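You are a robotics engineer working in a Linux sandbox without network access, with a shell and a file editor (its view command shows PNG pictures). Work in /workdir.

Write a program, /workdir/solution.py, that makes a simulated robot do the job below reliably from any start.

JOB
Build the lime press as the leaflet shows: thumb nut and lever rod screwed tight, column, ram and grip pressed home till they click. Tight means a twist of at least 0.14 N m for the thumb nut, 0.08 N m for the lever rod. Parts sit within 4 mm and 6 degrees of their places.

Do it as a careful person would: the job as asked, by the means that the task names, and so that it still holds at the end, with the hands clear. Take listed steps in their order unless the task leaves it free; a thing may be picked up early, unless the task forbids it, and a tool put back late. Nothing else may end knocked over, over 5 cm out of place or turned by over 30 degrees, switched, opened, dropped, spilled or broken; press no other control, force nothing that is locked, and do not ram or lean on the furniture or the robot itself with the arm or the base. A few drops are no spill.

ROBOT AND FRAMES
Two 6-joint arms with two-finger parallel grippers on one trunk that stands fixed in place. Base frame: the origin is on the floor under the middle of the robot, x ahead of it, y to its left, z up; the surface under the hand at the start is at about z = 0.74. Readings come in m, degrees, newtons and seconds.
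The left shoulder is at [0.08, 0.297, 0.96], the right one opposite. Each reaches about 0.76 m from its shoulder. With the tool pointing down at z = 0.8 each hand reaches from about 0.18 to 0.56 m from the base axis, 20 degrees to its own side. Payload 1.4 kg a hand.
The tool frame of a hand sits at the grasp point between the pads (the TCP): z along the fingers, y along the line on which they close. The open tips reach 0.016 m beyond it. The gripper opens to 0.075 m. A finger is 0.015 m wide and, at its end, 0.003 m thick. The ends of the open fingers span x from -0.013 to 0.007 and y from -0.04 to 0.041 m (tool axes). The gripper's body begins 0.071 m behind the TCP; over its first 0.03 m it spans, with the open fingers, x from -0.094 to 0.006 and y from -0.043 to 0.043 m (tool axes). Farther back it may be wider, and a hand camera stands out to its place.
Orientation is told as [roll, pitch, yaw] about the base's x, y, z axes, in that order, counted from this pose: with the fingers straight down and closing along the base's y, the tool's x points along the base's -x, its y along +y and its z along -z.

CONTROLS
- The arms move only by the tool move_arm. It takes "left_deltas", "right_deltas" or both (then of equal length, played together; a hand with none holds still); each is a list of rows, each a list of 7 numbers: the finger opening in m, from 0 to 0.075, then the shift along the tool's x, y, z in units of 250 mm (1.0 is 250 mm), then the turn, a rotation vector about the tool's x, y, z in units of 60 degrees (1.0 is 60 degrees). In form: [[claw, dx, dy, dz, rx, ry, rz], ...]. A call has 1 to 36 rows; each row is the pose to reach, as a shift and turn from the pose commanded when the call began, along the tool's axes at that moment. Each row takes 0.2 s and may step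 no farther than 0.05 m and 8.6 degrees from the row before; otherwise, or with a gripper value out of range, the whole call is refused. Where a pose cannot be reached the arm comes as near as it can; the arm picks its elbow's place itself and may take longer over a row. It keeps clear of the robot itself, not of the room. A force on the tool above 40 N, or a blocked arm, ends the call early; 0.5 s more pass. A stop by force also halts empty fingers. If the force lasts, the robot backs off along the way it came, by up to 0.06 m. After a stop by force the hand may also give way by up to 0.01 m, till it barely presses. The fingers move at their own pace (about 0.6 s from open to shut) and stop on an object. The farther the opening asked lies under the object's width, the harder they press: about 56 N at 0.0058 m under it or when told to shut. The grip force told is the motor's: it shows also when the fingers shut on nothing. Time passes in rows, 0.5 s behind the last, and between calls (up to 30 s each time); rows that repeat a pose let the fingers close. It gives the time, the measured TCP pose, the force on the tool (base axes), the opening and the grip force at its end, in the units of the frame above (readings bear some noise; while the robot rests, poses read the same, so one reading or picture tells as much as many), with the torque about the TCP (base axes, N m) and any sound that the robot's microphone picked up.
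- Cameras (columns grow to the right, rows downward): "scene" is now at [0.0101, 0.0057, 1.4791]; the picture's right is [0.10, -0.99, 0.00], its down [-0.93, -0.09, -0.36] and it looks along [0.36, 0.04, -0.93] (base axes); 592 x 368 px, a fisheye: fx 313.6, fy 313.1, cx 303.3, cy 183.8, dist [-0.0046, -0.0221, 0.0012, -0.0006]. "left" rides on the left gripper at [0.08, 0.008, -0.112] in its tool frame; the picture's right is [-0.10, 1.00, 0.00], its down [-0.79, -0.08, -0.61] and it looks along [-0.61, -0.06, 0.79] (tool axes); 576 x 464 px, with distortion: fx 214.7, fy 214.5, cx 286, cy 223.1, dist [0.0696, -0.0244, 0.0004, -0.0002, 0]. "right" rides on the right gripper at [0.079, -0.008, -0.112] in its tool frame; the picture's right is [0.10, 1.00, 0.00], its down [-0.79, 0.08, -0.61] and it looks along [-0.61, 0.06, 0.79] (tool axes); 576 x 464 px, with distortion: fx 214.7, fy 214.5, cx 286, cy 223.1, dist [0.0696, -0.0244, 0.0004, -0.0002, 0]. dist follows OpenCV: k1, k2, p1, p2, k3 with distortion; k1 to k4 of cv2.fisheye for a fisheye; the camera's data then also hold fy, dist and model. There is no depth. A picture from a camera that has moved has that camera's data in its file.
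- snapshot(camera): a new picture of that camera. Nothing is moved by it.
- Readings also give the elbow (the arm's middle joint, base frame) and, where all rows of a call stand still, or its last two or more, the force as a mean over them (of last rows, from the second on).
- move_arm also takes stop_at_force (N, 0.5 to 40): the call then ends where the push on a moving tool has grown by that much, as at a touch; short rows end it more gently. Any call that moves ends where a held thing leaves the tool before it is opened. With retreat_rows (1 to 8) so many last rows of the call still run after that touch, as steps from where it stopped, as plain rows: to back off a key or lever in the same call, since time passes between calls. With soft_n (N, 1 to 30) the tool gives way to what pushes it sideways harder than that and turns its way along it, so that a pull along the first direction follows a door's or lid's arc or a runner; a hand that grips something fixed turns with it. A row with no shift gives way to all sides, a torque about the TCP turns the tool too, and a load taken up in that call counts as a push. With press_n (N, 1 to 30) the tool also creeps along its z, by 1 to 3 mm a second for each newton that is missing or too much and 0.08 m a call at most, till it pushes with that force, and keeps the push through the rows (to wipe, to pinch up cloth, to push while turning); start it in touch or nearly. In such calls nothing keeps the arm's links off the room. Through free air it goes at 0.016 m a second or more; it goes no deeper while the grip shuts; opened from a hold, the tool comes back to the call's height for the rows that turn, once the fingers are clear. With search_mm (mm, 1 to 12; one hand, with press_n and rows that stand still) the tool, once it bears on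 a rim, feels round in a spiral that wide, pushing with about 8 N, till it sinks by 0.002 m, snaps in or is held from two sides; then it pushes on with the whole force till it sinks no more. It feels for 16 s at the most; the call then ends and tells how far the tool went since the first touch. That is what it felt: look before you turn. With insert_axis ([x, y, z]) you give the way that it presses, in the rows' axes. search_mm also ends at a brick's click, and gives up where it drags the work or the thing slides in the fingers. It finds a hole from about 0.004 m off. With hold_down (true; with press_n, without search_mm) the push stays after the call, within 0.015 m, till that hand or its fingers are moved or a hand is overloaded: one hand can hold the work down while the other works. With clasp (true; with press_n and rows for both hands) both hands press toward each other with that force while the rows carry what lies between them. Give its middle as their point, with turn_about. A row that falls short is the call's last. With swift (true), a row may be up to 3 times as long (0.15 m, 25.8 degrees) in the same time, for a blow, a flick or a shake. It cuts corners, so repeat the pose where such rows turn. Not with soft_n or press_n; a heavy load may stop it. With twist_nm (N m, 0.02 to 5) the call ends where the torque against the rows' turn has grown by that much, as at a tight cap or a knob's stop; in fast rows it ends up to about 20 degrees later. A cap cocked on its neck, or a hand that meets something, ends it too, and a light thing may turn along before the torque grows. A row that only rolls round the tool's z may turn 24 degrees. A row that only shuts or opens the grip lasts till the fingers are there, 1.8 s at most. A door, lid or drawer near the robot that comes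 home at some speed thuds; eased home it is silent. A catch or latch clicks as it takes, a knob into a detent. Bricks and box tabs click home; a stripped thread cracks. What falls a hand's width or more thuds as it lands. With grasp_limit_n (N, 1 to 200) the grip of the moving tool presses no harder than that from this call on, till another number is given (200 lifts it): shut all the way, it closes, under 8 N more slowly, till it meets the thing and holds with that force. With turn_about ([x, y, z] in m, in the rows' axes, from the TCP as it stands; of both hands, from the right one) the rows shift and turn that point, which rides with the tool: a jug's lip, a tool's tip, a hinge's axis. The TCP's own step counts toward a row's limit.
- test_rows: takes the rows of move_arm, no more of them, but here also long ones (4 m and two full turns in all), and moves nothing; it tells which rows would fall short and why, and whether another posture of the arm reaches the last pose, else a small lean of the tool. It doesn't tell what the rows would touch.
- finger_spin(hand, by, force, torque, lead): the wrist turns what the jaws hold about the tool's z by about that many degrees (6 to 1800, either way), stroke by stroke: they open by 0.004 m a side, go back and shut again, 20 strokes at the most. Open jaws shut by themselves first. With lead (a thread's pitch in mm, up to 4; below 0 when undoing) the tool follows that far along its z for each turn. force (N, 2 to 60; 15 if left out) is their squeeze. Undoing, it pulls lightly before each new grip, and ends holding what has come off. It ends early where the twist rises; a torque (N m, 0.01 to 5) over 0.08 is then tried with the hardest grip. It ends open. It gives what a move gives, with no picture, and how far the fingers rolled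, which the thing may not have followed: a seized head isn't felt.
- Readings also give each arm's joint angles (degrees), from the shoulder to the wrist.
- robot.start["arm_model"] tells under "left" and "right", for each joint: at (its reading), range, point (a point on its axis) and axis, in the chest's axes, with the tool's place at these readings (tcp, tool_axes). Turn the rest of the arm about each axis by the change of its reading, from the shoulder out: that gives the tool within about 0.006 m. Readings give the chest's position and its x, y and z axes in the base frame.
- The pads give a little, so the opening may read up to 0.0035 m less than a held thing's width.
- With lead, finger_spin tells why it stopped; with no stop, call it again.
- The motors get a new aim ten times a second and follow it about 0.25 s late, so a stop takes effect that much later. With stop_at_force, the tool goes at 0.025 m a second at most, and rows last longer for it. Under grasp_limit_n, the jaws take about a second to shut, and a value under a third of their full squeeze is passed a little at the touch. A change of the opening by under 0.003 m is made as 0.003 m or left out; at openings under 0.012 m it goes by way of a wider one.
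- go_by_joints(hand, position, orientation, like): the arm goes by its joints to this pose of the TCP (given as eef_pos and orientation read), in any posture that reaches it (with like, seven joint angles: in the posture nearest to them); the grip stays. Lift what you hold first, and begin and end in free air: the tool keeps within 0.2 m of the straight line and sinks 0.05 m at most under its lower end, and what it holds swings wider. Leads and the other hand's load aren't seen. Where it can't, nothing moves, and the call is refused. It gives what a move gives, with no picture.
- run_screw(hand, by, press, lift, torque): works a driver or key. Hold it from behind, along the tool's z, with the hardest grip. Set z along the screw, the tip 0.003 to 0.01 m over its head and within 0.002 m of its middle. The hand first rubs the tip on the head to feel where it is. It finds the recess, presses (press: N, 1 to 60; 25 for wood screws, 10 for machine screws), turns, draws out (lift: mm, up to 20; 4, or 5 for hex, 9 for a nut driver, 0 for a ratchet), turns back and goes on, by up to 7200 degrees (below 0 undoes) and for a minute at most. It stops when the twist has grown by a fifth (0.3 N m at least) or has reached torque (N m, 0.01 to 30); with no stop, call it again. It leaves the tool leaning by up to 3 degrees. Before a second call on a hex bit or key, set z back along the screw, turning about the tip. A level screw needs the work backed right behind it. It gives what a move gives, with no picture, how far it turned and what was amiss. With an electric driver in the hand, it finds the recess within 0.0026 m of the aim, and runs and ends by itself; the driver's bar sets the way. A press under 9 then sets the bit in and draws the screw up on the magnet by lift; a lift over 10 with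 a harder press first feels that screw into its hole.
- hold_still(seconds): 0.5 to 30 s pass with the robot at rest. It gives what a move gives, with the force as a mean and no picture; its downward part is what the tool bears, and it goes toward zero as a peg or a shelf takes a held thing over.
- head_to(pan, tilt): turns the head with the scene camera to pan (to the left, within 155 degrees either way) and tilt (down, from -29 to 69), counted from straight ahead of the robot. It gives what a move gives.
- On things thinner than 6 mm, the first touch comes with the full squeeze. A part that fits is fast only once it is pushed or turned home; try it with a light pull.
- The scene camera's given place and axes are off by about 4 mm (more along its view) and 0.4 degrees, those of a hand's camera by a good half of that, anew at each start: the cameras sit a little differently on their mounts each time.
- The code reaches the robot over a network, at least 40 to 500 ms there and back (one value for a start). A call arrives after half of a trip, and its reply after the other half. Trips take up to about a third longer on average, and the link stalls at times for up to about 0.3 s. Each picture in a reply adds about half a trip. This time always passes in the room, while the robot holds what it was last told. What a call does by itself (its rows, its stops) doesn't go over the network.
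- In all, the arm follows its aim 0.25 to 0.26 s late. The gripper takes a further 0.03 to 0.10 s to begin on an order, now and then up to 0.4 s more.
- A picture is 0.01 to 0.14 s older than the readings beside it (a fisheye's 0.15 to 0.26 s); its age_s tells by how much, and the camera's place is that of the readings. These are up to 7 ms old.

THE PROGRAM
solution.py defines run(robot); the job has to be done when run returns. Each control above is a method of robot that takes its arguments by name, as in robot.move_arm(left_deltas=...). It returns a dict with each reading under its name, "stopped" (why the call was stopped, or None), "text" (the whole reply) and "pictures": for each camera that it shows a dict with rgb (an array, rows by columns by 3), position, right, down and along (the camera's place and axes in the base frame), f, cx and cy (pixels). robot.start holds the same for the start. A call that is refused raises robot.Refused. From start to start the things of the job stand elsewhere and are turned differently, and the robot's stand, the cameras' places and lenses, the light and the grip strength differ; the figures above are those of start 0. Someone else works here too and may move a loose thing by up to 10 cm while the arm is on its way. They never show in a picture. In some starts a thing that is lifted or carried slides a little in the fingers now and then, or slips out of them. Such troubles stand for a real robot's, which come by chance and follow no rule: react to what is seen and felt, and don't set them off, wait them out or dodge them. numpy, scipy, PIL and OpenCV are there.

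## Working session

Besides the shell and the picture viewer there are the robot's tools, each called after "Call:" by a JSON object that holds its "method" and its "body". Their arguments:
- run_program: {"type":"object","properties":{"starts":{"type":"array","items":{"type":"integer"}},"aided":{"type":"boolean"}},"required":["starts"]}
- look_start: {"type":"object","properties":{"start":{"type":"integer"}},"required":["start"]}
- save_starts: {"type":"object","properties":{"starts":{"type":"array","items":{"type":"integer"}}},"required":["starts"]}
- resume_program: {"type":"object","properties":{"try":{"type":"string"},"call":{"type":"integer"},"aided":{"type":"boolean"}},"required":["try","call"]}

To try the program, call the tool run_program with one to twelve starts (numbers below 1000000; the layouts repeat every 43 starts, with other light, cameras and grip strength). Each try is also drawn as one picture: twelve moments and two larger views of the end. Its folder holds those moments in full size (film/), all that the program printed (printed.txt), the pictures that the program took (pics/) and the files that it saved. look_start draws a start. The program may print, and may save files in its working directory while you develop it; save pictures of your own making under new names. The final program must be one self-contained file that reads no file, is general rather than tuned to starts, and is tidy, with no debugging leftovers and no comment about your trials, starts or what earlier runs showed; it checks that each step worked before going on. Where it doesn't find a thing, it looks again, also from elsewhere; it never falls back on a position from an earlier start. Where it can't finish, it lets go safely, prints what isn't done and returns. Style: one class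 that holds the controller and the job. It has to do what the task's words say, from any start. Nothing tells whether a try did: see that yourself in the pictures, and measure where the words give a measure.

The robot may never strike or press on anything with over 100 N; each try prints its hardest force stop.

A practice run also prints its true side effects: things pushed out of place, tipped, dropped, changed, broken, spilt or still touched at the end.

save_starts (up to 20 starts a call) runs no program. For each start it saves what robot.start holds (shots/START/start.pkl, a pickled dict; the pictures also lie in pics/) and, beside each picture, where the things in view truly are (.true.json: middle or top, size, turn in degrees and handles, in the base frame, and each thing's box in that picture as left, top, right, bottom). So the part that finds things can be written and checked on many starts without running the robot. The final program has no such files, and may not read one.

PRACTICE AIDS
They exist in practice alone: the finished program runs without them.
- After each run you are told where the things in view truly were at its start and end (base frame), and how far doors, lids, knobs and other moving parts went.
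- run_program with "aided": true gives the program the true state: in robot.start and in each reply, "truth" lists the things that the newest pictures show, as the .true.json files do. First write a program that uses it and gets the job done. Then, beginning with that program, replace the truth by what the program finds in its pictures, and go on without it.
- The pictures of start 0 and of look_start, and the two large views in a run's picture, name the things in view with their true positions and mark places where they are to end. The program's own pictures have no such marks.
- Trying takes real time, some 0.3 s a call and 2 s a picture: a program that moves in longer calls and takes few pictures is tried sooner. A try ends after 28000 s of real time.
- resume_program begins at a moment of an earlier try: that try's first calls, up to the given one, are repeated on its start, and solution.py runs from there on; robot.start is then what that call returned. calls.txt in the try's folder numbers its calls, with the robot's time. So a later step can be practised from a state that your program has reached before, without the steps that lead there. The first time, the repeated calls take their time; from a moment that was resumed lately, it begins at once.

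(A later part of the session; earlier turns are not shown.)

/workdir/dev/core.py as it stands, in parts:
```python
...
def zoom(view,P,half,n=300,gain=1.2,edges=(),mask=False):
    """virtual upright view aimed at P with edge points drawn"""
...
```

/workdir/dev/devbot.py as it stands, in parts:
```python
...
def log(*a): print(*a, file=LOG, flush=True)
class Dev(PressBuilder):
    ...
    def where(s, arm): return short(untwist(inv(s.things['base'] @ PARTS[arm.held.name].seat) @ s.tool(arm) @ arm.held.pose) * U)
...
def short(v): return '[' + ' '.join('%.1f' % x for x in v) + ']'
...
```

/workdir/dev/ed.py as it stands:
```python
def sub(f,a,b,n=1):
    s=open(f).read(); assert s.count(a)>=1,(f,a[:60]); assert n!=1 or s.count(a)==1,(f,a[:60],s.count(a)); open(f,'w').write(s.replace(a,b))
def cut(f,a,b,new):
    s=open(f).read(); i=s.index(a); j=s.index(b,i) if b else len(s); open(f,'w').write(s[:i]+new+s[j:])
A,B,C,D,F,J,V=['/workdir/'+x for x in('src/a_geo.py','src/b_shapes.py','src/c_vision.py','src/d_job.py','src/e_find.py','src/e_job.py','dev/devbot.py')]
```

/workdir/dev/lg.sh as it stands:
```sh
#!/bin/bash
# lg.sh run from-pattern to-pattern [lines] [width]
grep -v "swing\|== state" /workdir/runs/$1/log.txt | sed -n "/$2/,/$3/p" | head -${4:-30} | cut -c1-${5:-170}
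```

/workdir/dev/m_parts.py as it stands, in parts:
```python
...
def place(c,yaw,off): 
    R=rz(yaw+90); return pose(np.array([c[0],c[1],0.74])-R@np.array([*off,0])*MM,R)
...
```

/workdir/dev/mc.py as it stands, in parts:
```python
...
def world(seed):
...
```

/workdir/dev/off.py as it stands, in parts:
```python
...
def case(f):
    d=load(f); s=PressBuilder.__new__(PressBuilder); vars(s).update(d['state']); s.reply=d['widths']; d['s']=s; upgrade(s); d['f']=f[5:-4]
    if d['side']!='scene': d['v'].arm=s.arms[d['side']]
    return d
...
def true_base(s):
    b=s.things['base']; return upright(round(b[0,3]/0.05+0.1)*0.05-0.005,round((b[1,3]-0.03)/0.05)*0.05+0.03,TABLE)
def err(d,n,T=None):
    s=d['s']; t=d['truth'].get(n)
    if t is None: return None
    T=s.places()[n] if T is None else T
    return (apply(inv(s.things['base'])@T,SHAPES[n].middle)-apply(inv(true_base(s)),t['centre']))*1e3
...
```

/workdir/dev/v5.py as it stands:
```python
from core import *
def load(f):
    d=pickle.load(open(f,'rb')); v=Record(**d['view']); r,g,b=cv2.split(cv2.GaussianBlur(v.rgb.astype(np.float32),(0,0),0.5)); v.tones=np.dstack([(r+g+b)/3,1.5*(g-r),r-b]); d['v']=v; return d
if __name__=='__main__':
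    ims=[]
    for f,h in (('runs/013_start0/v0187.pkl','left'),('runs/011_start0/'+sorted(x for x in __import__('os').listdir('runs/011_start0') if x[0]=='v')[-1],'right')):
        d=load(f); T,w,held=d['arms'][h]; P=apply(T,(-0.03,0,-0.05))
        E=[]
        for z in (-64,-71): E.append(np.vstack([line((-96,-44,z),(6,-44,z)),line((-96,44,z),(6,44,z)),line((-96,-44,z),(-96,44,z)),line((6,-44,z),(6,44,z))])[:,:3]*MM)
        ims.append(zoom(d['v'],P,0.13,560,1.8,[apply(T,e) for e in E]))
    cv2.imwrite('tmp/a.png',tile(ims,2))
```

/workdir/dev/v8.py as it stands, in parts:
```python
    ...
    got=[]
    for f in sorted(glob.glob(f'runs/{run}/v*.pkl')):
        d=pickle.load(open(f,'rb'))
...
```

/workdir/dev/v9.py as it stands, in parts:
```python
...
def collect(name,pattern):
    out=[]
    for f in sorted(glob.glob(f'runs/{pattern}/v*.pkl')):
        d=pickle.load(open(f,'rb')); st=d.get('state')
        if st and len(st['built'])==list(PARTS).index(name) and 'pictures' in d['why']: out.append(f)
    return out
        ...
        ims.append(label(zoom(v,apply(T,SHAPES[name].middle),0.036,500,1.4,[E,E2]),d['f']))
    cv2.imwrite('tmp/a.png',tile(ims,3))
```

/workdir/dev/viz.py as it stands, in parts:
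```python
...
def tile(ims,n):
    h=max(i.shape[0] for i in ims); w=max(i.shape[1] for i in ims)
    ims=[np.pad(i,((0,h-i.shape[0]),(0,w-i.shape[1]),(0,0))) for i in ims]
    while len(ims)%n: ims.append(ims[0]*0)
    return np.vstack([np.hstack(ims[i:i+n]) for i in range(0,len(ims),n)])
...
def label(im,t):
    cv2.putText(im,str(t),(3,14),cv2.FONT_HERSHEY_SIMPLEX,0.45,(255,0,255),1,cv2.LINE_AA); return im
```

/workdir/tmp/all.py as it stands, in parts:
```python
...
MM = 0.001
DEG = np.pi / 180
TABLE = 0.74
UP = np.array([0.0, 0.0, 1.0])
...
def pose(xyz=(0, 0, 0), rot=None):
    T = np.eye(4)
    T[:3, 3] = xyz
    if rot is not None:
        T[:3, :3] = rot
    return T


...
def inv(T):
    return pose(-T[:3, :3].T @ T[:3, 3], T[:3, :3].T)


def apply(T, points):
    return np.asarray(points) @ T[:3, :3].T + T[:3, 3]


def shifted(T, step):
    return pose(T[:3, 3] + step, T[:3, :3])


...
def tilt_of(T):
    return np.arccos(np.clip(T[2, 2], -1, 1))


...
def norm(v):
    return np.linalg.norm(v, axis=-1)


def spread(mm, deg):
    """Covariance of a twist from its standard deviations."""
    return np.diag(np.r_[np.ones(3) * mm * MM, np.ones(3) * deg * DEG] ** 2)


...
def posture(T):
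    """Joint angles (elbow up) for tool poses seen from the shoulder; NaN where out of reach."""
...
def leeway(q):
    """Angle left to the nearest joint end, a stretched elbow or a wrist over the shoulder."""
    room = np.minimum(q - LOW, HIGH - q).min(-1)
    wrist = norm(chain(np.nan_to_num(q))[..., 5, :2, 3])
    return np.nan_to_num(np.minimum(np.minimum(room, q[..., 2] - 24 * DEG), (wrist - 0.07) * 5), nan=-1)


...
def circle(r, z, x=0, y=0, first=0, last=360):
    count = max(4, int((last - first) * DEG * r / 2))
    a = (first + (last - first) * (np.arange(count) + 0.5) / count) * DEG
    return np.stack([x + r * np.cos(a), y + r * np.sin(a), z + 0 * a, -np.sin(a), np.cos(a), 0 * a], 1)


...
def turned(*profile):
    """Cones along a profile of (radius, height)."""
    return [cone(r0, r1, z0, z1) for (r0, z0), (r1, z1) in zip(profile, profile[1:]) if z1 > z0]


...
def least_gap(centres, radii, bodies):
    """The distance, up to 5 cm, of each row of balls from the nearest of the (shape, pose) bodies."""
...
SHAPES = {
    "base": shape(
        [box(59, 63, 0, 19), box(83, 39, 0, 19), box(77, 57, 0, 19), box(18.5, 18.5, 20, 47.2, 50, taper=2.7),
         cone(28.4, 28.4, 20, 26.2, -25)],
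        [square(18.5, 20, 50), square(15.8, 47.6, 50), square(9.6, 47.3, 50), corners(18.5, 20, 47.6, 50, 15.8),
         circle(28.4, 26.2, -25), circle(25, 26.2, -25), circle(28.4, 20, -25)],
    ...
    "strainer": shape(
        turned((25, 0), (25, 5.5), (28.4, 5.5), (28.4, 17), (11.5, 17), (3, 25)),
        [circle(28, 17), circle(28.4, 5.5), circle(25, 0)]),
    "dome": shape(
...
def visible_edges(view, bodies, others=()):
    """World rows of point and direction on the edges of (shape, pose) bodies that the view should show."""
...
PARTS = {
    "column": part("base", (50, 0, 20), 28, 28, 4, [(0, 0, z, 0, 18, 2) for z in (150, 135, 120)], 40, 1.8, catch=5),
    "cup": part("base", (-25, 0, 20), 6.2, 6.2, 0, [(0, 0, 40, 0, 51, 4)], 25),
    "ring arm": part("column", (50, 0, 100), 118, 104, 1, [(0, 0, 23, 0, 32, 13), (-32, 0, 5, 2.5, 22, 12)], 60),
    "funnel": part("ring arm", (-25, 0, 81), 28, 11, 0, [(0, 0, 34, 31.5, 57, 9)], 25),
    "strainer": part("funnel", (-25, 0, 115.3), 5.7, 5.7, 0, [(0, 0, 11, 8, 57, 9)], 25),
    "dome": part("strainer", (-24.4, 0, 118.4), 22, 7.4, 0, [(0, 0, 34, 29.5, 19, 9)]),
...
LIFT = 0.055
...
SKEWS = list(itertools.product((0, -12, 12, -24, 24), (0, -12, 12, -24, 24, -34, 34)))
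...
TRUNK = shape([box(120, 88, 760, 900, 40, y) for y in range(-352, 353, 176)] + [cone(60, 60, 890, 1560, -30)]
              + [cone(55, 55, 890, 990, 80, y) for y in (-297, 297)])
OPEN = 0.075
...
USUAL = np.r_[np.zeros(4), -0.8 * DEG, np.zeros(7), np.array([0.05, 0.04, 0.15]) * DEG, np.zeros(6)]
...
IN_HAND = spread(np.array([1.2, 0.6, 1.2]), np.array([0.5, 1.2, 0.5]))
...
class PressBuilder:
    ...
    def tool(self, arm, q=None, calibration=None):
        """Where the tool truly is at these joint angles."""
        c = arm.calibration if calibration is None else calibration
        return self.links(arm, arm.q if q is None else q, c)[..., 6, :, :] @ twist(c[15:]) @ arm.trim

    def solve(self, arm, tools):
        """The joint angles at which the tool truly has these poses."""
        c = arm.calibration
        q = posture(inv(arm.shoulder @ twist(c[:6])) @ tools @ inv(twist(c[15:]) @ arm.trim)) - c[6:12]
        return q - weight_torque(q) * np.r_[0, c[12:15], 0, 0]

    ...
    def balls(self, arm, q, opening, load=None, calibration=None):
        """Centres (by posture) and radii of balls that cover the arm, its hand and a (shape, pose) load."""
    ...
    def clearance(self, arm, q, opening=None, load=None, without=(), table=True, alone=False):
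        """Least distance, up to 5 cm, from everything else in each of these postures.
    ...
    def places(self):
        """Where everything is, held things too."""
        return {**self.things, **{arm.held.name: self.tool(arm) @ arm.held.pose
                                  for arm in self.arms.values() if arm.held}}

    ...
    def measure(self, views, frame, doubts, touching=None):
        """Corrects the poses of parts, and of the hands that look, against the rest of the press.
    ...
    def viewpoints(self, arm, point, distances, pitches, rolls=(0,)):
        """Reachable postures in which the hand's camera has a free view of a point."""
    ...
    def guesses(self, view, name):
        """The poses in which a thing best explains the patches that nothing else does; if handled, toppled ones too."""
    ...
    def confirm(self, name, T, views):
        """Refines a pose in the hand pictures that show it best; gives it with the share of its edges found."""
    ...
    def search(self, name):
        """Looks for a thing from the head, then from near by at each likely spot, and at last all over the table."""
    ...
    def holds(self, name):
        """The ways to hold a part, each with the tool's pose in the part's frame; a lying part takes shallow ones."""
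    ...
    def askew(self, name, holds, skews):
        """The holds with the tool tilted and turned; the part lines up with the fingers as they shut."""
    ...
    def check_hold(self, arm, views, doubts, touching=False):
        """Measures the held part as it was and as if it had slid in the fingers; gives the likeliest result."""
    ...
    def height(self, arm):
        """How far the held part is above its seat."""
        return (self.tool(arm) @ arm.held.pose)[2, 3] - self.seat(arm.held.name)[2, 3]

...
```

```bash
cd /workdir; export OMP_NUM_THREADS=1 OPENBLAS_NUM_THREADS=1; cat > dev/v13.py <<'E'
"""replays sight_load / is_seated on logged pairs with the present shapes"""
from v9 import *
name=sys.argv[1]; fs=collect(name,sys.argv[2]); E=[]; S=[]; last=None
for a,b in zip(fs,fs[1:]):
    if a[:-8]!=b[:-8] or int(b[-8:-4])!=int(a[-8:-4])+1: continue
    d0,d=case(a),case(b); s=d['s']; d0['v'].arm=arm=s.arms[d0['side']]; views=[d0['v'],d['v']]; t=d['truth'].get(name) or d0['truth'].get(name); d['truth'][name]=t
    if t is None: continue
    if arm.held:
        h=arm.held; key=(a[:-8],h.posture.tobytes())
        h.pose,h.cov=(last[1],last[2]) if last and last[0]==key else (h.taken,IN_HAND)
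        r=s.check_hold(arm,views,{},s.height(arm)<PARTS[name].entry+0.002); last=(key,r.pose,r.doubts[name])
        e=err(d,name,r.places[name]); E.append(np.r_[e,r.worth])
        if norm(e-(0,0,-.5))>2.5: print(d['f'],'held',short(e),'slid'*r.slid,'%.2f'%r.worth,t['tilt'])
    else:
        seat=s.things['base']@PARTS[name].seat; doubt=spread(np.array([1.5,1.5,2.5]),np.array([float(sys.argv[3])]*2+[0.01])); tries=[]
        for s.things[name] in (seat,s.things[name]): tries.append(s.measure(views,seat,{name:doubt}))
        r=max(tries,key=lambda r:sum(x.share for x in r.fits[name])); e=err(d,name,r.places[name]); tl=tilt_of(r.places[name])/DEG
        off=apply(r.places[name],SHAPES[name].skin)-apply(seat,SHAPES[name].skin)
        S.append(np.r_[e,tl,off[:,2].max()*1e3])
        if tl>3 or t['tilt']>3 or norm(e)>2.5: print(d['f'],'seat',short(S[-1]),t['tilt'],[round(x.share,2) for x in r.fits[name]])
print('held',len(E),np.median(E,0),np.std(E,0)); print('seat',len(S),np.median(S,0),np.std(S,0))
E
python3 dev/v13.py strainer "03*" 3.5; cat > dev/e32.py <<'E'
from ed import *
sub(B,"""        turned((25, 0), (25, 5.5), (28.4, 5.5), (28.4, 17), (11.5, 17), (3, 25)),
        [circle(28, 17), circle(28.4, 5.5), circle(25, 0)]),""","""        turned((21.5, 0), (28.5, 3.5), (28.5, 17), (11, 17), (3, 25.5)),
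        [circle(26, 17), circle(23.5, 1)]),""")
sub(D,'''(-25, 0, 115.3), 5.7, 5.7, 0''','''(-25, 0, 114.4), 6.3, 6.3, 0''')
E
python3 dev/e32.py; echo NEW; python3 dev/v13.py strainer "03*" 3.5;  python3 dev/v13.py strainer "03*" 6 | grep seat
```

```text
030_start18/v0257 seat [-1.1 1.4 0.8 3.6 1.8] 1 [np.float64(0.42), np.float64(0.42)]
030_start46/v0258 seat [-1.8 0.3 1.1 4.8 2.7] 1 [np.float64(0.42), np.float64(0.38)]
030_start52/v0224 seat [-1.5 0.1 1.9 3.7 3.0] 1 [np.float64(0.47), np.float64(0.38)]
030_start57/v0217 seat [0.3 -0.1 -0.7 4.0 0.5] 1 [np.float64(0.5), np.float64(0.42)]
031_start101/v0201 seat [-0.6 -0.6 0.2 4.1 1.4] 1 [np.float64(0.44), np.float64(0.34)]
031_start86/v0203 held [2.7 -0.8 -2.0]  0.43 1
031_start86/v0209 held [1.7 -1.3 -2.9]  0.44 3
031_start86/v0212 held [2.1 -1.3 -2.9]  0.43 1
031_start86/v0219 seat [1.3 -0.4 -10.1 8.7 -3.5] 13 [np.float64(0.44), np.float64(0.46)]
031_start93/v0252 seat [-1.2 0.4 0.6 5.2 2.5] 1 [np.float64(0.46), np.float64(0.39)]
031_start98/v0441 seat [0.8 -0.0 -1.0 3.8 0.1] 1 [np.float64(0.45), np.float64(0.31)]
held 83 [ 0.36 -0.38 -0.5   0.47] [0.86 0.47 0.69 0.06]
seat 23 [ 0.74 -0.12 -0.75  2.12 -0.45] [1.1  0.63 2.14 1.8  1.49]
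NEW
030_start18/v0257 seat [0.7 1.5 -0.6 3.5 1.0] 1 [np.float64(0.54), np.float64(0.51)]
030_start46/v0258 seat [-0.1 0.3 -0.3 3.3 1.2] 1 [np.float64(0.55), np.float64(0.47)]
030_start47/v0312 seat [1.4 -0.4 -0.8 3.6 0.9] 1 [np.float64(0.57), np.float64(0.39)]
030_start51/v0270 seat [2.0 -0.5 -1.0 3.3 0.6] 1 [np.float64(0.57), np.float64(0.36)]
030_start60/v0236 seat [0.4 -1.0 0.2 3.4 1.7] 1 [np.float64(0.45), np.float64(0.38)]
030_start7/v0262 seat [0.5 -0.4 -0.5 3.7 1.3] 1 [np.float64(0.62), np.float64(0.34)]
031_start101/v0201 seat [0.0 0.1 0.2 3.4 1.8] 1 [np.float64(0.54), np.float64(0.42)]
031_start102/v0195 seat [0.2 -0.3 -0.6 4.9 1.7] 1 [np.float64(0.51), np.float64(0.43)]
031_start44/v0200 seat [0.2 1.0 -0.1 4.0 1.8] 1 [np.float64(0.59), np.float64(0.51)]
031_start86/v0219 seat [0.4 -0.6 -0.9 11.8 7.8] 13 [np.float64(0.61), np.float64(0.54)]
031_start93/v0252 seat [0.4 0.8 -0.4 3.5 1.2] 1 [np.float64(0.55), np.float64(0.51)]
031_start96/v0226 seat [0.0 0.4 -0.7 3.8 1.1] 1 [np.float64(0.6), np.float64(0.5)]
held 83 [ 0.57 -0.32 -0.58  0.57] [0.56 0.53 0.43 0.04]
seat 23 [ 0.43 -0.15 -0.45  3.31  0.97] [0.59 0.57 0.33 2.16 1.56]
030_start18/v0257 seat [0.7 1.5 -0.6 3.5 1.0] 1 [np.float64(0.54), np.float64(0.51)]
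030_start44/v0218 seat [1.2 -0.2 -0.4 3.4 1.1] 1 [np.float64(0.59), np.float64(0.42)]
030_start46/v0258 seat [-0.1 0.2 -0.4 3.4 1.2] 1 [np.float64(0.55), np.float64(0.47)]
030_start47/v0312 seat [1.5 -0.4 -0.8 3.6 0.8] 1 [np.float64(0.57), np.float64(0.39)]
030_start51/v0270 seat [1.9 -0.6 -0.9 3.4 0.7] 1 [np.float64(0.58), np.float64(0.36)]
030_start60/v0236 seat [0.4 -1.0 0.2 3.4 1.7] 1 [np.float64(0.47), np.float64(0.37)]
030_start7/v0262 seat [0.9 -0.4 -0.7 3.6 1.0] 1 [np.float64(0.62), np.float64(0.33)]
031_start101/v0201 seat [0.0 0.1 0.2 3.5 1.8] 1 [np.float64(0.53), np.float64(0.42)]
031_start102/v0195 seat [0.2 -0.3 -0.6 5.0 1.8] 1 [np.float64(0.51), np.float64(0.43)]
031_start44/v0200 seat [0.2 1.1 -0.1 4.1 1.7] 1 [np.float64(0.59), np.float64(0.52)]
031_start86/v0219 seat [0.6 -0.7 -1.0 11.7 7.7] 13 [np.float64(0.62), np.float64(0.54)]
031_start93/v0252 seat [0.4 0.8 -0.4 3.6 1.2] 1 [np.float64(0.55), np.float64(0.51)]
031_start96/v0226 seat [0.0 0.4 -0.7 3.8 1.1] 1 [np.float64(0.6), np.float64(0.51)]
seat 23 [ 0.42 -0.18 -0.43  3.37  0.98] [0.61 0.58 0.34 2.14 1.53]
```

```bash
cd /workdir; export OMP_NUM_THREADS=1 OPENBLAS_NUM_THREADS=1; sed -i 's/^name=sys.argv\[1\]; fs=/name=sys.argv[1]\nif len(sys.argv)>4: SHAPES[name]=eval(sys.argv[4])\nfs=/; s/\[round(x.share,2) for x in r.fits\[name\]\]/[int(x.share*100) for x in r.fits[name]]/; s/if tl>3 or/if tl>5 or/' dev/v13.py; sed -i 's/; E=\[\]; S=\[\]; last=None/; E=[]; S=[]; last=None/' dev/v13.py
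t() { echo "$1"; python3 dev/v13.py strainer "03*" 3.5 "shape(turned(($1-2,0),(28.5,3.5),(28.5,$3),(11,$3),(3,25.5)),[circle($2,$3),circle($1,1)])"; }
(t 23.5 26 17.7; t 23.5 26.5 17; t 23.5 26.5 17.7) > tmp/b.txt & (t 24.3 26 17; t 24.3 26.5 17.7; t 22.7 26 17); wait; cat tmp/b.txt; for n in cup funnel dome; do echo $n; python3 dev/v13.py $n "03*" 3.5 | grep -v start99; done
```

```text
24.3
031_start86/v0219 seat [0.4 -0.6 -0.9 11.8 7.8] 13 [61, 54]
held 83 [ 0.56 -0.29 -0.59  0.56] [0.58 0.51 0.44 0.04]
seat 23 [ 0.44 -0.11 -0.47  3.16  0.97] [0.58 0.57 0.32 2.16 1.57]
24.3
030_start47/v0312 seat [1.9 -0.4 -1.6 3.1 -0.2] 1 [61, 40]
030_start51/v0270 seat [2.1 -0.5 -1.6 2.8 -0.3] 1 [63, 44]
031_start86/v0219 seat [0.6 -0.6 -1.7 11.4 6.9] 13 [63, 55]
held 83 [ 0.55 -0.44 -1.    0.56] [0.59 0.53 0.4  0.04]
seat 23 [ 0.64 -0.29 -1.01  3.06  0.45] [0.62 0.62 0.46 1.91 1.51]
22.7
031_start86/v0219 seat [0.4 -0.6 -0.9 11.8 7.8] 13 [61, 52]
held 83 [ 0.57 -0.34 -0.62  0.56] [0.54 0.52 0.44 0.04]
seat 23 [ 0.43 -0.13 -0.41  3.12  0.97] [0.57 0.57 0.32 2.16 1.56]
23.5
030_start51/v0270 seat [2.2 -0.5 -1.7 3.3 -0.3] 1 [60, 39]
030_start54/v0208 held [2.0 -0.9 -2.0]  0.57 2
031_start86/v0219 seat [0.3 -0.5 -1.6 11.7 7.2] 13 [63, 53]
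held 83 [ 0.49 -0.38 -1.15  0.56] [0.57 0.55 0.43 0.04]
seat 23 [ 0.4  -0.2  -1.13  3.27  0.28] [0.64 0.59 0.37 2.08 1.54]
23.5
031_start86/v0219 seat [0.7 -0.6 -1.0 11.5 7.6] 13 [62, 55]
held 83 [ 0.63 -0.48 -0.53  0.56] [0.56 0.53 0.41 0.05]
seat 23 [ 0.69 -0.1  -0.51  2.96  0.99] [0.62 0.6  0.42 2.06 1.56]
23.5
030_start47/v0312 seat [2.0 -0.4 -1.7 3.1 -0.3] 1 [61, 40]
030_start51/v0270 seat [2.1 -0.5 -1.6 2.9 -0.3] 1 [63, 42]
031_start86/v0219 seat [0.6 -0.6 -1.7 11.4 6.9] 13 [63, 54]
held 83 [ 0.59 -0.47 -1.06  0.56] [0.6  0.52 0.39 0.04]
seat 23 [ 0.65 -0.3  -1.01  3.06  0.48] [0.61 0.62 0.47 1.9  1.5 ]
cup
held 61 [-0.11 -0.19  0.17  0.62] [0.57 0.33 0.43 0.05]
seat 20 [ 0.2  -0.3  -0.57  0.43 -0.34] [0.6  0.39 0.49 0.16 0.48]
funnel
Still running in the background as job /tmp/bash_jobs.1000/619ac069bf9c (pid 5792).
```

```bash
cd /workdir; dev/lg.sh 031_start98 "--- cup" "--- ring" 200 170 | awk 'NR<16 || /---|!!!|put|part|seated/'
```

```text
--- cup  left (0, -22, 0) score 4.4 stop None cpu 0.5 t 218.7
   part 85 cup error [-0.1 -0.5 -0.0] -> [-1.4 -0.6 0.5] P64/301 cu50/80
   load 93  est [-1.4 -1.3 34.5 -0.6 0.6 0.5] true [-2.0 -1.0 33.0] yaw 216 tilt 0 ba52/301 cu82/107 worth 0.76
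   load 95  est [0.1 0.1 17.7 -0.2 0.0 0.2] true [0.0 0.0 16.0] yaw 216 tilt 1 ba55/285 cu82/106 worth 0.75
   probe 97 [-0.2 0.7 2.5 0.4 -0.1 -0.2] F [0.9, -0.9, 1.1] w 0.0517
   load 98 touch est [-0.2 0.5 3.3 0.4 0.0 -0.1] true [-1.0 0.0 0.0] yaw 216 tilt 1 ba56/270 cu81/105 worth 0.73
   stir 99 [0.0 -0.2 3.1 0.0 0.0 0.2] F [0.6, -0.8, 1.2] w 0.0517
   load 100 touch est [0.1 0.6 3.6 0.3 0.1 0.3] true [-1.0 0.0 0.0] yaw 216 tilt 1 ba56/269 cu81/105 worth 0.71
   load 102  est [-0.3 1.3 10.4 0.3 0.2 0.1] true [-1.0 1.0 6.0] yaw 216 tilt 1 ba56/274 cu82/105 worth 0.72
   probe 104 [0.2 0.9 3.2 0.4 -0.1 -0.2] F [-0.8, 3.2, 2.2] w 0.0517
   load 105 touch est [0.4 0.7 4.1 0.5 -0.1 -0.2] true [-1.0 0.0 0.0] yaw 216 tilt 1 ba56/268 cu81/105 worth 0.72
   stir 106 [1.3 -0.2 4.0 0.2 -0.1 0.1] F [1.0, -0.7, 1.1] w 0.0517
   load 107 touch est [0.9 0.0 4.3 0.4 0.0 0.2] true [0.0 -1.0 0.0] yaw 216 tilt 1 ba57/267 cu80/105 worth 0.70
   HOLD 109 1 cup same [0.2 -0.1 -0.2 0.1 0.0 0.0] error [0.8 1.3 4.9] 0 ba55/278 cu81/105 worth 0.72
   load 109  est [0.8 -0.7 11.9 0.0 0.0 0.1] true [0.0 -2.0 7.0] yaw 216 tilt 0 ba55/278 cu81/105 worth 0.72
!!! trouble 173 the cup does not find its way in
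!!! trouble 279 the cup does not find its way in
   put down 296 cup
--- cup  right (0, 55, 0) score 4.3 stop None cpu 0.5 t 604.3
   part 300 cup error [0.6 -0.6 0.5] -> [-0.9 -0.1 -0.0] P73/25 cu44/169
   seated cup True [-1.5 -0.4 -0.2 0.2 0.9 0.0] true [-1.0 0.0 0.0] yaw 240 tilt 0 P48/266 cu50/128 P47/257 cu50/128
--- ring arm  left (0, 45, 270) score 3.2 stop None cpu 0.1 t 677.4
```

```bash
cd /workdir; export OMP_NUM_THREADS=1 OPENBLAS_NUM_THREADS=1; sed -n '/^funnel/,$p' /tmp/bash_jobs.1000/619ac069bf9c/stdout; cat > dev/r17.py <<'E'
from off import *
d=case('runs/031_start98/v0093.pkl'); s=d['s']; arm=s.arms['left']; w=s.arms['right']
point=apply(s.seat('cup'),(PARTS['cup'].clear+0.015)*UP)
for far,pit in (((0.2,0.25,0.31),(35,50,65)),((0.37,),(35,50,65)),((0.2,0.25,0.31,0.37),(20,)),((0.2,0.25,0.31,0.37),(5,))):
    q=s.viewpoints(w,point,far,pit); print(far,pit,len(q))
    for x in q[:6]: print('   ',short(x/DEG),short((s.tool(w,x)@w.mount)[:3,3]*1e3),s.clearance(w,x[None],OPEN))
E
python3 dev/r17.py; python3 - <<'E'
import re,glob,collections
C=collections.Counter()
for f in sorted(glob.glob('runs/03*/log.txt')):
    for l in open(f):
        if l.startswith('---'): cur=l[4:].split('score')[0]; first=True
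        if ' load ' in l and first:
            first=False
            if len(re.findall(r'ba\d+/',l))==1: print(f[5:-8],cur)
E
```

```text
funnel
held 95 [-0.5   0.   -0.58  0.51] [ 1.39  2.43 10.35  0.13]
seat 22 [-0.26 -0.3  -0.59  0.89 -0.09] [0.49 0.53 0.42 0.67 0.49]
dome
held 106 [-0.04 -0.48 -0.23  0.52] [0.58 0.62 0.51 0.07]
seat 21 [-0.14 -0.45 -0.05  1.46  0.28] [0.52 0.62 0.47 0.67 0.6 ]
(0.2, 0.25, 0.31) (35, 50, 65) 0
(0.37,) (35, 50, 65) 2
    [21.7 1.3 155.1 -26.0 -46.3 -28.4] [276.1 -221.8 845.1] [0.04]
    [13.2 17.7 127.8 10.6 -61.7 -59.5] [370.5 -234.2 845.1] [0.04]
(0.2, 0.25, 0.31, 0.37) (20,) 0
(0.2, 0.25, 0.31, 0.37) (5,) 0
030_start46 cup  left (0, -22, 0) 
030_start60 grip  right (0, 300, 0) 
031_start102 cup  left (0, -22, 0) 
031_start44 cup  right (0, 35, 0) 
031_start7 dome  right (0, 55, 0) 
031_start91 grip  right (0, 300, 0) 
031_start92 cup  left (0, -22, 0) 
031_start92 funnel  right (0, 35, 0) 
031_start96 cup  right (0, -22, 0) 
031_start98 cup  left (0, -22, 0) 
031_start98 cup  right (0, 55, 0) 
```

```bash
cd /workdir; export OMP_NUM_THREADS=1 OPENBLAS_NUM_THREADS=1; cat > dev/r18.py <<'E'
from off import *
run,name=sys.argv[1],sys.argv[2].replace('_',' '); ims=[]
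for f in sorted(glob.glob(f'runs/{run}/v*.pkl')):
    n=int(f[-8:-4])
    if int(sys.argv[3])<=n<=int(sys.argv[4]):
        d=case(f); s=d['s']; v=d['v']; t=d['truth'].get(name); G=s.guesses(v,name)
        print(n,d['side'],d['why'],t and (t['centre'],t['tilt'],t['yaw']))
        if not t: continue
        best=None
        for g in G:
            e=err(d,name,g.pose)
            if norm(e)<40:
                c=s.confirm(name,g.pose,[v]); print('    %.2f tilt %.0f az %.0f'%(g.overlap,tilt_of(g.pose)/DEG,np.arctan2(g.pose[1,2],g.pose[0,2])/DEG),short(e),'-> %.2f az %.0f'%(c.share,np.arctan2(c.pose[1,2],c.pose[0,2])/DEG),short(err(d,name,c.pose)))
                if best is None or c.share>best.share: best=c
        P=apply(s.things['base']@inv(true_base(s)),t['centre'])
        ims.append(label(zoom(v,P,0.06,300,1.3,[visible_edges(v,[(SHAPES[name],best.pose)])] if best else []),n))
cv2.imwrite('tmp/a.png',tile(ims,5))
E
python3 dev/r18.py 031_start86 dome 231 243
```

```text
233 scene search search ([0.217, -0.286, 0.758], 119, 9.0)
    0.93 tilt 0 az 0 [-7.2 -8.8 2.0] -> 0.39 az 110 [-10.1 -10.6 2.0]
    0.85 tilt 122 az -130 [-19.7 -5.3 0.6] -> 0.38 az -131 [-15.5 -6.7 0.6]
    0.82 tilt 122 az -160 [-21.8 -1.0 0.6] -> 0.30 az -153 [-23.7 -3.2 0.6]
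    0.82 tilt 122 az 120 [-19.5 6.1 0.6] -> 0.32 az 107 [-20.2 10.4 0.6]
    0.81 tilt 180 az 0 [-13.0 -1.3 2.0] -> 0.35 az 162 [-20.8 1.3 2.0]
235 left search peek ([0.217, -0.286, 0.758], 119, 9.0)
    0.61 tilt 0 az 0 [-5.0 -14.6 2.0] -> 0.26 az 161 [-2.4 -9.1 2.0]
    0.53 tilt 122 az 170 [-8.2 5.5 0.6] -> 0.32 az -174 [-0.1 8.0 0.6]
    0.51 tilt 122 az -160 [-9.4 3.8 0.6] -> 0.30 az -160 [-9.3 -4.0 0.6]
    0.51 tilt 122 az 140 [-3.6 6.4 0.6] -> 0.46 az 129 [4.4 1.6 0.6]
    0.48 tilt 180 az 0 [-2.9 0.3 2.0] -> 0.16 az -175 [-20.2 3.4 2.0]
238 right search peek ([0.217, -0.286, 0.758], 119, 9.0)
    0.86 tilt 0 az 0 [3.7 -7.5 2.0] -> 0.24 az -150 [5.5 4.3 2.0]
    0.63 tilt 180 az 0 [3.0 -7.7 2.0] -> 0.30 az -44 [-0.7 -4.7 2.0]
    0.59 tilt 122 az -110 [-0.6 -15.1 0.6] -> 0.30 az -121 [-3.2 -10.5 0.6]
    0.59 tilt 122 az -140 [-3.1 -12.7 0.6] -> 0.28 az -143 [-3.8 -5.6 0.6]
    0.58 tilt 122 az -70 [5.8 -16.0 0.6] -> 0.25 az -64 [5.2 -13.9 0.6]
241 left search peek ([0.217, -0.286, 0.758], 119, 9.0)
    0.74 tilt 0 az 0 [-3.3 -15.1 2.0] -> 0.34 az -158 [-1.8 -12.0 2.0]
    0.59 tilt 122 az 20 [8.8 11.9 0.6] -> 0.34 az 5 [10.3 7.1 0.6]
    0.57 tilt 180 az 0 [6.6 5.9 2.0] -> 0.24 az -145 [-10.6 12.7 2.0]
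    0.54 tilt 122 az 50 [3.6 9.4 0.6] -> 0.29 az 61 [5.9 7.7 0.6]
    0.52 tilt 122 az 130 [1.2 9.5 0.6] -> 0.43 az 127 [5.4 2.5 0.6]
```

View /workdir/tmp/a.png

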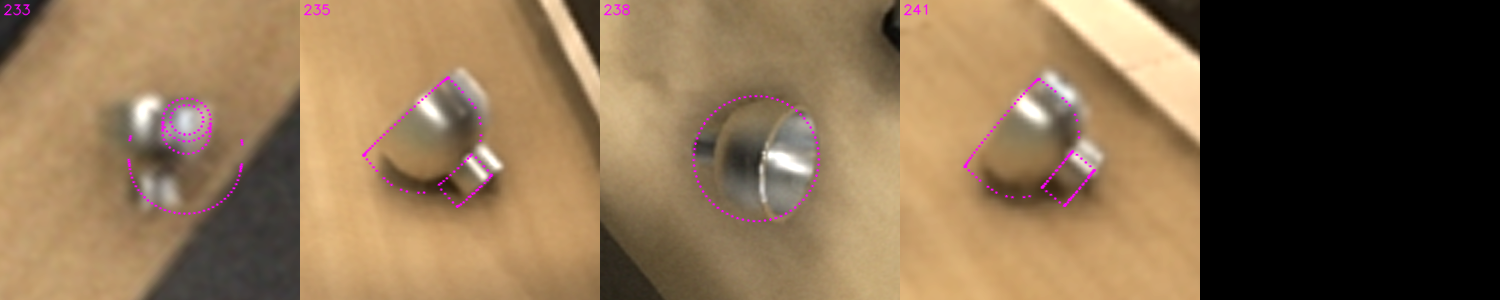

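```bash
cd /workdir; python3 - <<'E'
import re,glob,collections
n=0
for f in sorted(glob.glob('runs/0[23]*/log.txt')):
    L=open(f).read().split('\n'); n+=any(l.startswith('END') for l in L)
    for i,l in enumerate(L):
        if l.startswith('---'): cur=l[4:].split('score')[0]
        if '!!!' in l and 'left the tool' in l:
            nx=next((x for x in L[i+1:] if ' found ' in x or x.startswith('---') or '!!!' in x),'')
            sr=next((x for x in L[i+1:i+6] if ' search ' in x and 'state' not in x),'')
            print(f[5:-8],cur,re.search(r'row \d+',l)[0],'|',sr.strip()[7:50],'|',nx.strip()[:48])
print(n)
E
```

```text
023_start1 column  left (0, 35, 0)  row 1 | column 85 {'name': 'square column', 'centre | found [-12.3 -20.5 41.0] tilt 0 {'name': 'square
024_start2 ring arm  left (1, 45, 0)  row 7 | ring arm 128 {'name': 'ring arm', 'centre': | found [-0.5 0.4 0.0] tilt 0 {'name': 'ring arm',
026_start2 nut  right (0, 35, 0)  row 16 | nut 437 {'name': 'thumb nut', 'centre': [0. | !!! trouble 464 the nut is nowhere to be seen
026_start5 ring arm  left (0, 25, 90)  row 6 | ring arm 130 {'name': 'ring arm', 'centre': | found [0.5 1.2 0.0] tilt 0 {'name': 'ring arm', 
028_start48 gear head  left (0, 25, 180)  row 7 | gear head 429 [-3.8 -4.2 -0.4] | found [-0.5 -0.3 0.0] tilt 0 true tilt 0 gear he
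028_start56 funnel  right (0, 25, 0)  row 6 | funnel 154 [-0.7 -0.7 0.0] | found [0.5 0.5 0.0] tilt 0 true tilt 2 funnel~0.
028_start6 ring arm  left (1, 35, 0)  row 5 | ring arm 140 [7.4 11.6 -0.4] | found [1.3 0.5 -0.0] tilt 0 true tilt 0 ring arm
029_start15 grip  right (0, 65, 0)  row 4 | grip 666 [-4.5 6.5 -0.4] | found [-1.3 0.6 -0.4] tilt 88 true tilt 87 grip~
029_start18 nut early right (0, -30, 0)  row 12 | nut 61 [-58.6 -44.4 -0.3] | found [-1.0 -0.5 5.2] tilt 130 true tilt 180 nut
029_start19 ring arm  right (1, 45, 0)  row 7 | ring arm 147 [-5.1 7.0 -0.2] | found [-1.8 1.0 -0.0] tilt 0 true tilt 0 ring ar
029_start19 ring arm  right (1, 45, 0)  row 3 | ring arm 171 [-2.1 11.7 -0.1] | found [-2.6 0.2 -0.0] tilt 0 true tilt 0 ring ar
029_start56 nut  right (0, 25, 0)  row 5 | nut 404 [-0.8 0.3 -0.5] | found [0.1 -1.2 -0.3] tilt 0 true tilt 0 nut~0.1
029_start6 ram  left (0, 45, 0)  row 6 | ram 518 [0.5 -1.3 -1.6] | found [-0.2 -0.8 -1.6] tilt 0 true tilt 0 ram~0.
030_start19 dome  right (0, 25, 0)  row 7 | dome 256 [48.9 -32.8 -0.1] | found [0.5 -1.0 0.0] tilt 0 true tilt 0 dome~0.5
030_start47 ring arm  left (0, 0, 90)  row 17 | ring arm 174 [68.6 112.3 -0.5] | found [1.4 0.5 -0.0] tilt 0 true tilt 0 ring arm
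031_start44 grip  left (0, 240, 0)  row 23 | grip 590 [-134.7 -463.0 -0.5] | found [-1.3 2.4 -0.4] tilt 88 true tilt 87 grip~
031_start86 dome  right (0, -22, 0)  row 7 | dome 231 [4.7 -8.8 2.2] | found [-1.5 -4.4 2.0] tilt 0 true tilt 119 dome~
031_start86 dome  right (0, -22, 0)  row 1 |  | --- dome  right (0, -22, 0) score 3.4 stop None 
031_start99 funnel  right (0, 25, 0)  row 6 | funnel 163 [-3.5 -1.6 -1.0] | found [1.1 -3.8 -25.0] tilt 0 true tilt 6 funnel
70
```

```bash
cd /workdir; export OMP_NUM_THREADS=1 OPENBLAS_NUM_THREADS=1; cat > dev/mc3.py <<'E'
from mc import *
for seed,name in ((7,'strainer'),(41,'ring arm'),(55,'ring arm'),(66,'grip')):
    s=world(seed); holds=s.holds(name); G=s.askew(name,holds,SKEWS); place=s.things[name]; print(seed,name,short(apply(place,SHAPES[name].middle)*1e3),len(holds),len(G))
    rows=[]
    for arm in s.arms.values():
        tools=np.array([[shifted(place@h.tool,k*LIFT*UP) for k in(0,.3,.6,1)] for h in G]); q=s.solve(arm,tools); room=leeway(q)
        for i in np.flatnonzero(room[:,0]>-3*DEG):
            if np.isnan(q[i]).any(): continue
            gap=s.clearance(arm,q[i],G[i].opening,without=[name],table=False,alone=True)
            c,r=s.balls(arm,q[i],OPEN,calibration=0*USUAL); tg=least_gap(c,r+5*MM,[(TRUNK,np.eye(4))])
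            c,r=s.balls(arm,q[i,:1],OPEN); over=(c[...,2]-TABLE-np.where(r>7.5*MM,8*MM,MM)-r).min()
            rows.append((min(room[i].min()/DEG-3,gap.min()*1e3-3,over*3e3),arm.side,G[i].kind,'%.1f'%G[i].cost,'room',short(room[i]/DEG),'gap',short(gap*1e3),'trunk %.0f'%(tg.min()*1e3),'over %.1f'%(over*1e3),np.round(q[i,0]/DEG)))
    for r in sorted(rows,key=lambda r:-r[0])[:4]: print('   %.1f'%r[0],*r[1:])
E
python3 dev/mc3.py
```

```text
7 strainer [222.5 168.0 752.8] 384 13440
   -3.9 left (0, -30, 0) 1.2 room [37.3 34.5 31.5 27.4] gap [-0.9 -0.3 -0.0 0.2] trunk 1 over 6.6 [-44.  43. 114.  51.  -0.  -2.]
   -4.0 right (0, -30, 0) 1.2 room [16.1 16.1 16.2 16.2] gap [-1.0 1.3 1.5 1.8] trunk 2 over 6.6 [ 60.  56.  82.  33. -28. 102.]
   -4.2 left (0, -30, 0) 1.7 room [37.3 34.4 31.5 27.4] gap [-1.2 -0.8 -0.6 -0.3] trunk 2 over 6.6 [-44.  43. 114.  51.  -1.  -1.]
   -4.2 right (0, -30, 0) 1.7 room [13.7 13.7 13.7 13.8] gap [-1.2 0.7 0.9 1.2] trunk 2 over 6.6 [ 60.  55.  84.  30. -28. 104.]
41 ring arm [232.7 34.0 757.0] 70 2028
   -3.7 right (0, -30, 180) 1.9 room [28.8 26.4 24.0 20.6] gap [-0.7 -0.6 -0.5 -0.4] trunk -1 over 7.9 [ 55.  57.  79.  59. -26.  77.]
   -4.1 right (0, -38, 180) 1.7 room [43.6 41.2 38.7 35.2] gap [-1.1 -1.0 -0.9 -0.7] trunk -1 over 2.6 [ 52.  53.  91.  44. -35.  71.]
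   -5.6 left (0, -38, 180) 1.7 room [20.9 18.7 16.3 12.9] gap [-2.6 -2.4 -2.2 -2.0] trunk -0 over 2.6 [-49.  56.  90.  67.  14. -20.]
   -5.7 left (0, -30, 180) 1.9 room [34.7 32.0 29.3 25.4] gap [-2.7 -2.5 -2.3 -2.0] trunk 0 over 7.9 [-46.  46. 102.  53.  19. -14.]
55 ring arm [214.8 143.2 757.0] 70 2028
   -3.7 left (0, -38, 180) 1.7 room [32.4 29.7 26.8 22.8] gap [-0.7 -0.6 -0.5 -0.4] trunk -1 over 2.6 [-34.  45. 112.  56.  21. -34.]
   -4.1 left (0, -30, 180) 1.7 room [39.6 36.5 33.3 28.9] gap [-1.1 -0.8 -0.6 -0.5] trunk -1 over 17.0 [-36.  38. 119.  48.  18. -39.]
   -6.6 left (0, -30, 180) 1.9 room [47.3 44.0 40.5 35.8] gap [-3.6 -1.4 -1.3 -1.1] trunk -4 over 7.9 [-32.  36. 125.  41.  25. -31.]
   -7.4 left (0, -30, 180) 1.9 room [31.0 28.1 25.2 21.1] gap [-4.4 0.1 0.2 0.3] trunk -4 over 7.9 [-40.  43. 112.  57.  11. -46.]
66 grip [215.3 119.2 751.6] 1344 47040
   -0.0 left (1, 255, 0) 2.5 room [46.8 47.2 44.1 39.1] gap [3.8 7.9 14.6 14.8] trunk 4 over -0.0 [-31.  31. 128.  37.  11. -70.]
   -3.4 left (1, 255, 0) 2.5 room [48.4 46.1 42.5 37.7] gap [4.0 8.3 15.5 15.7] trunk 5 over -1.1 [-32.  32. 126.  38.  11. -70.]
   -4.6 right (1, 255, 0) 2.5 room [9.6 7.1 4.3 -0.4] gap [-1.6 4.5 9.7 9.8] trunk -2 over -1.1 [ 63.  77.  35.  78. -16.  21.]
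   -6.6 left (1, 135, 0) 2.5 room [0.1 0.1 0.1 0.1] gap [-1.2 -1.1 3.7 9.1] trunk -1 over -2.2 [-29.  36. 122.  52.  38. 118.]
```

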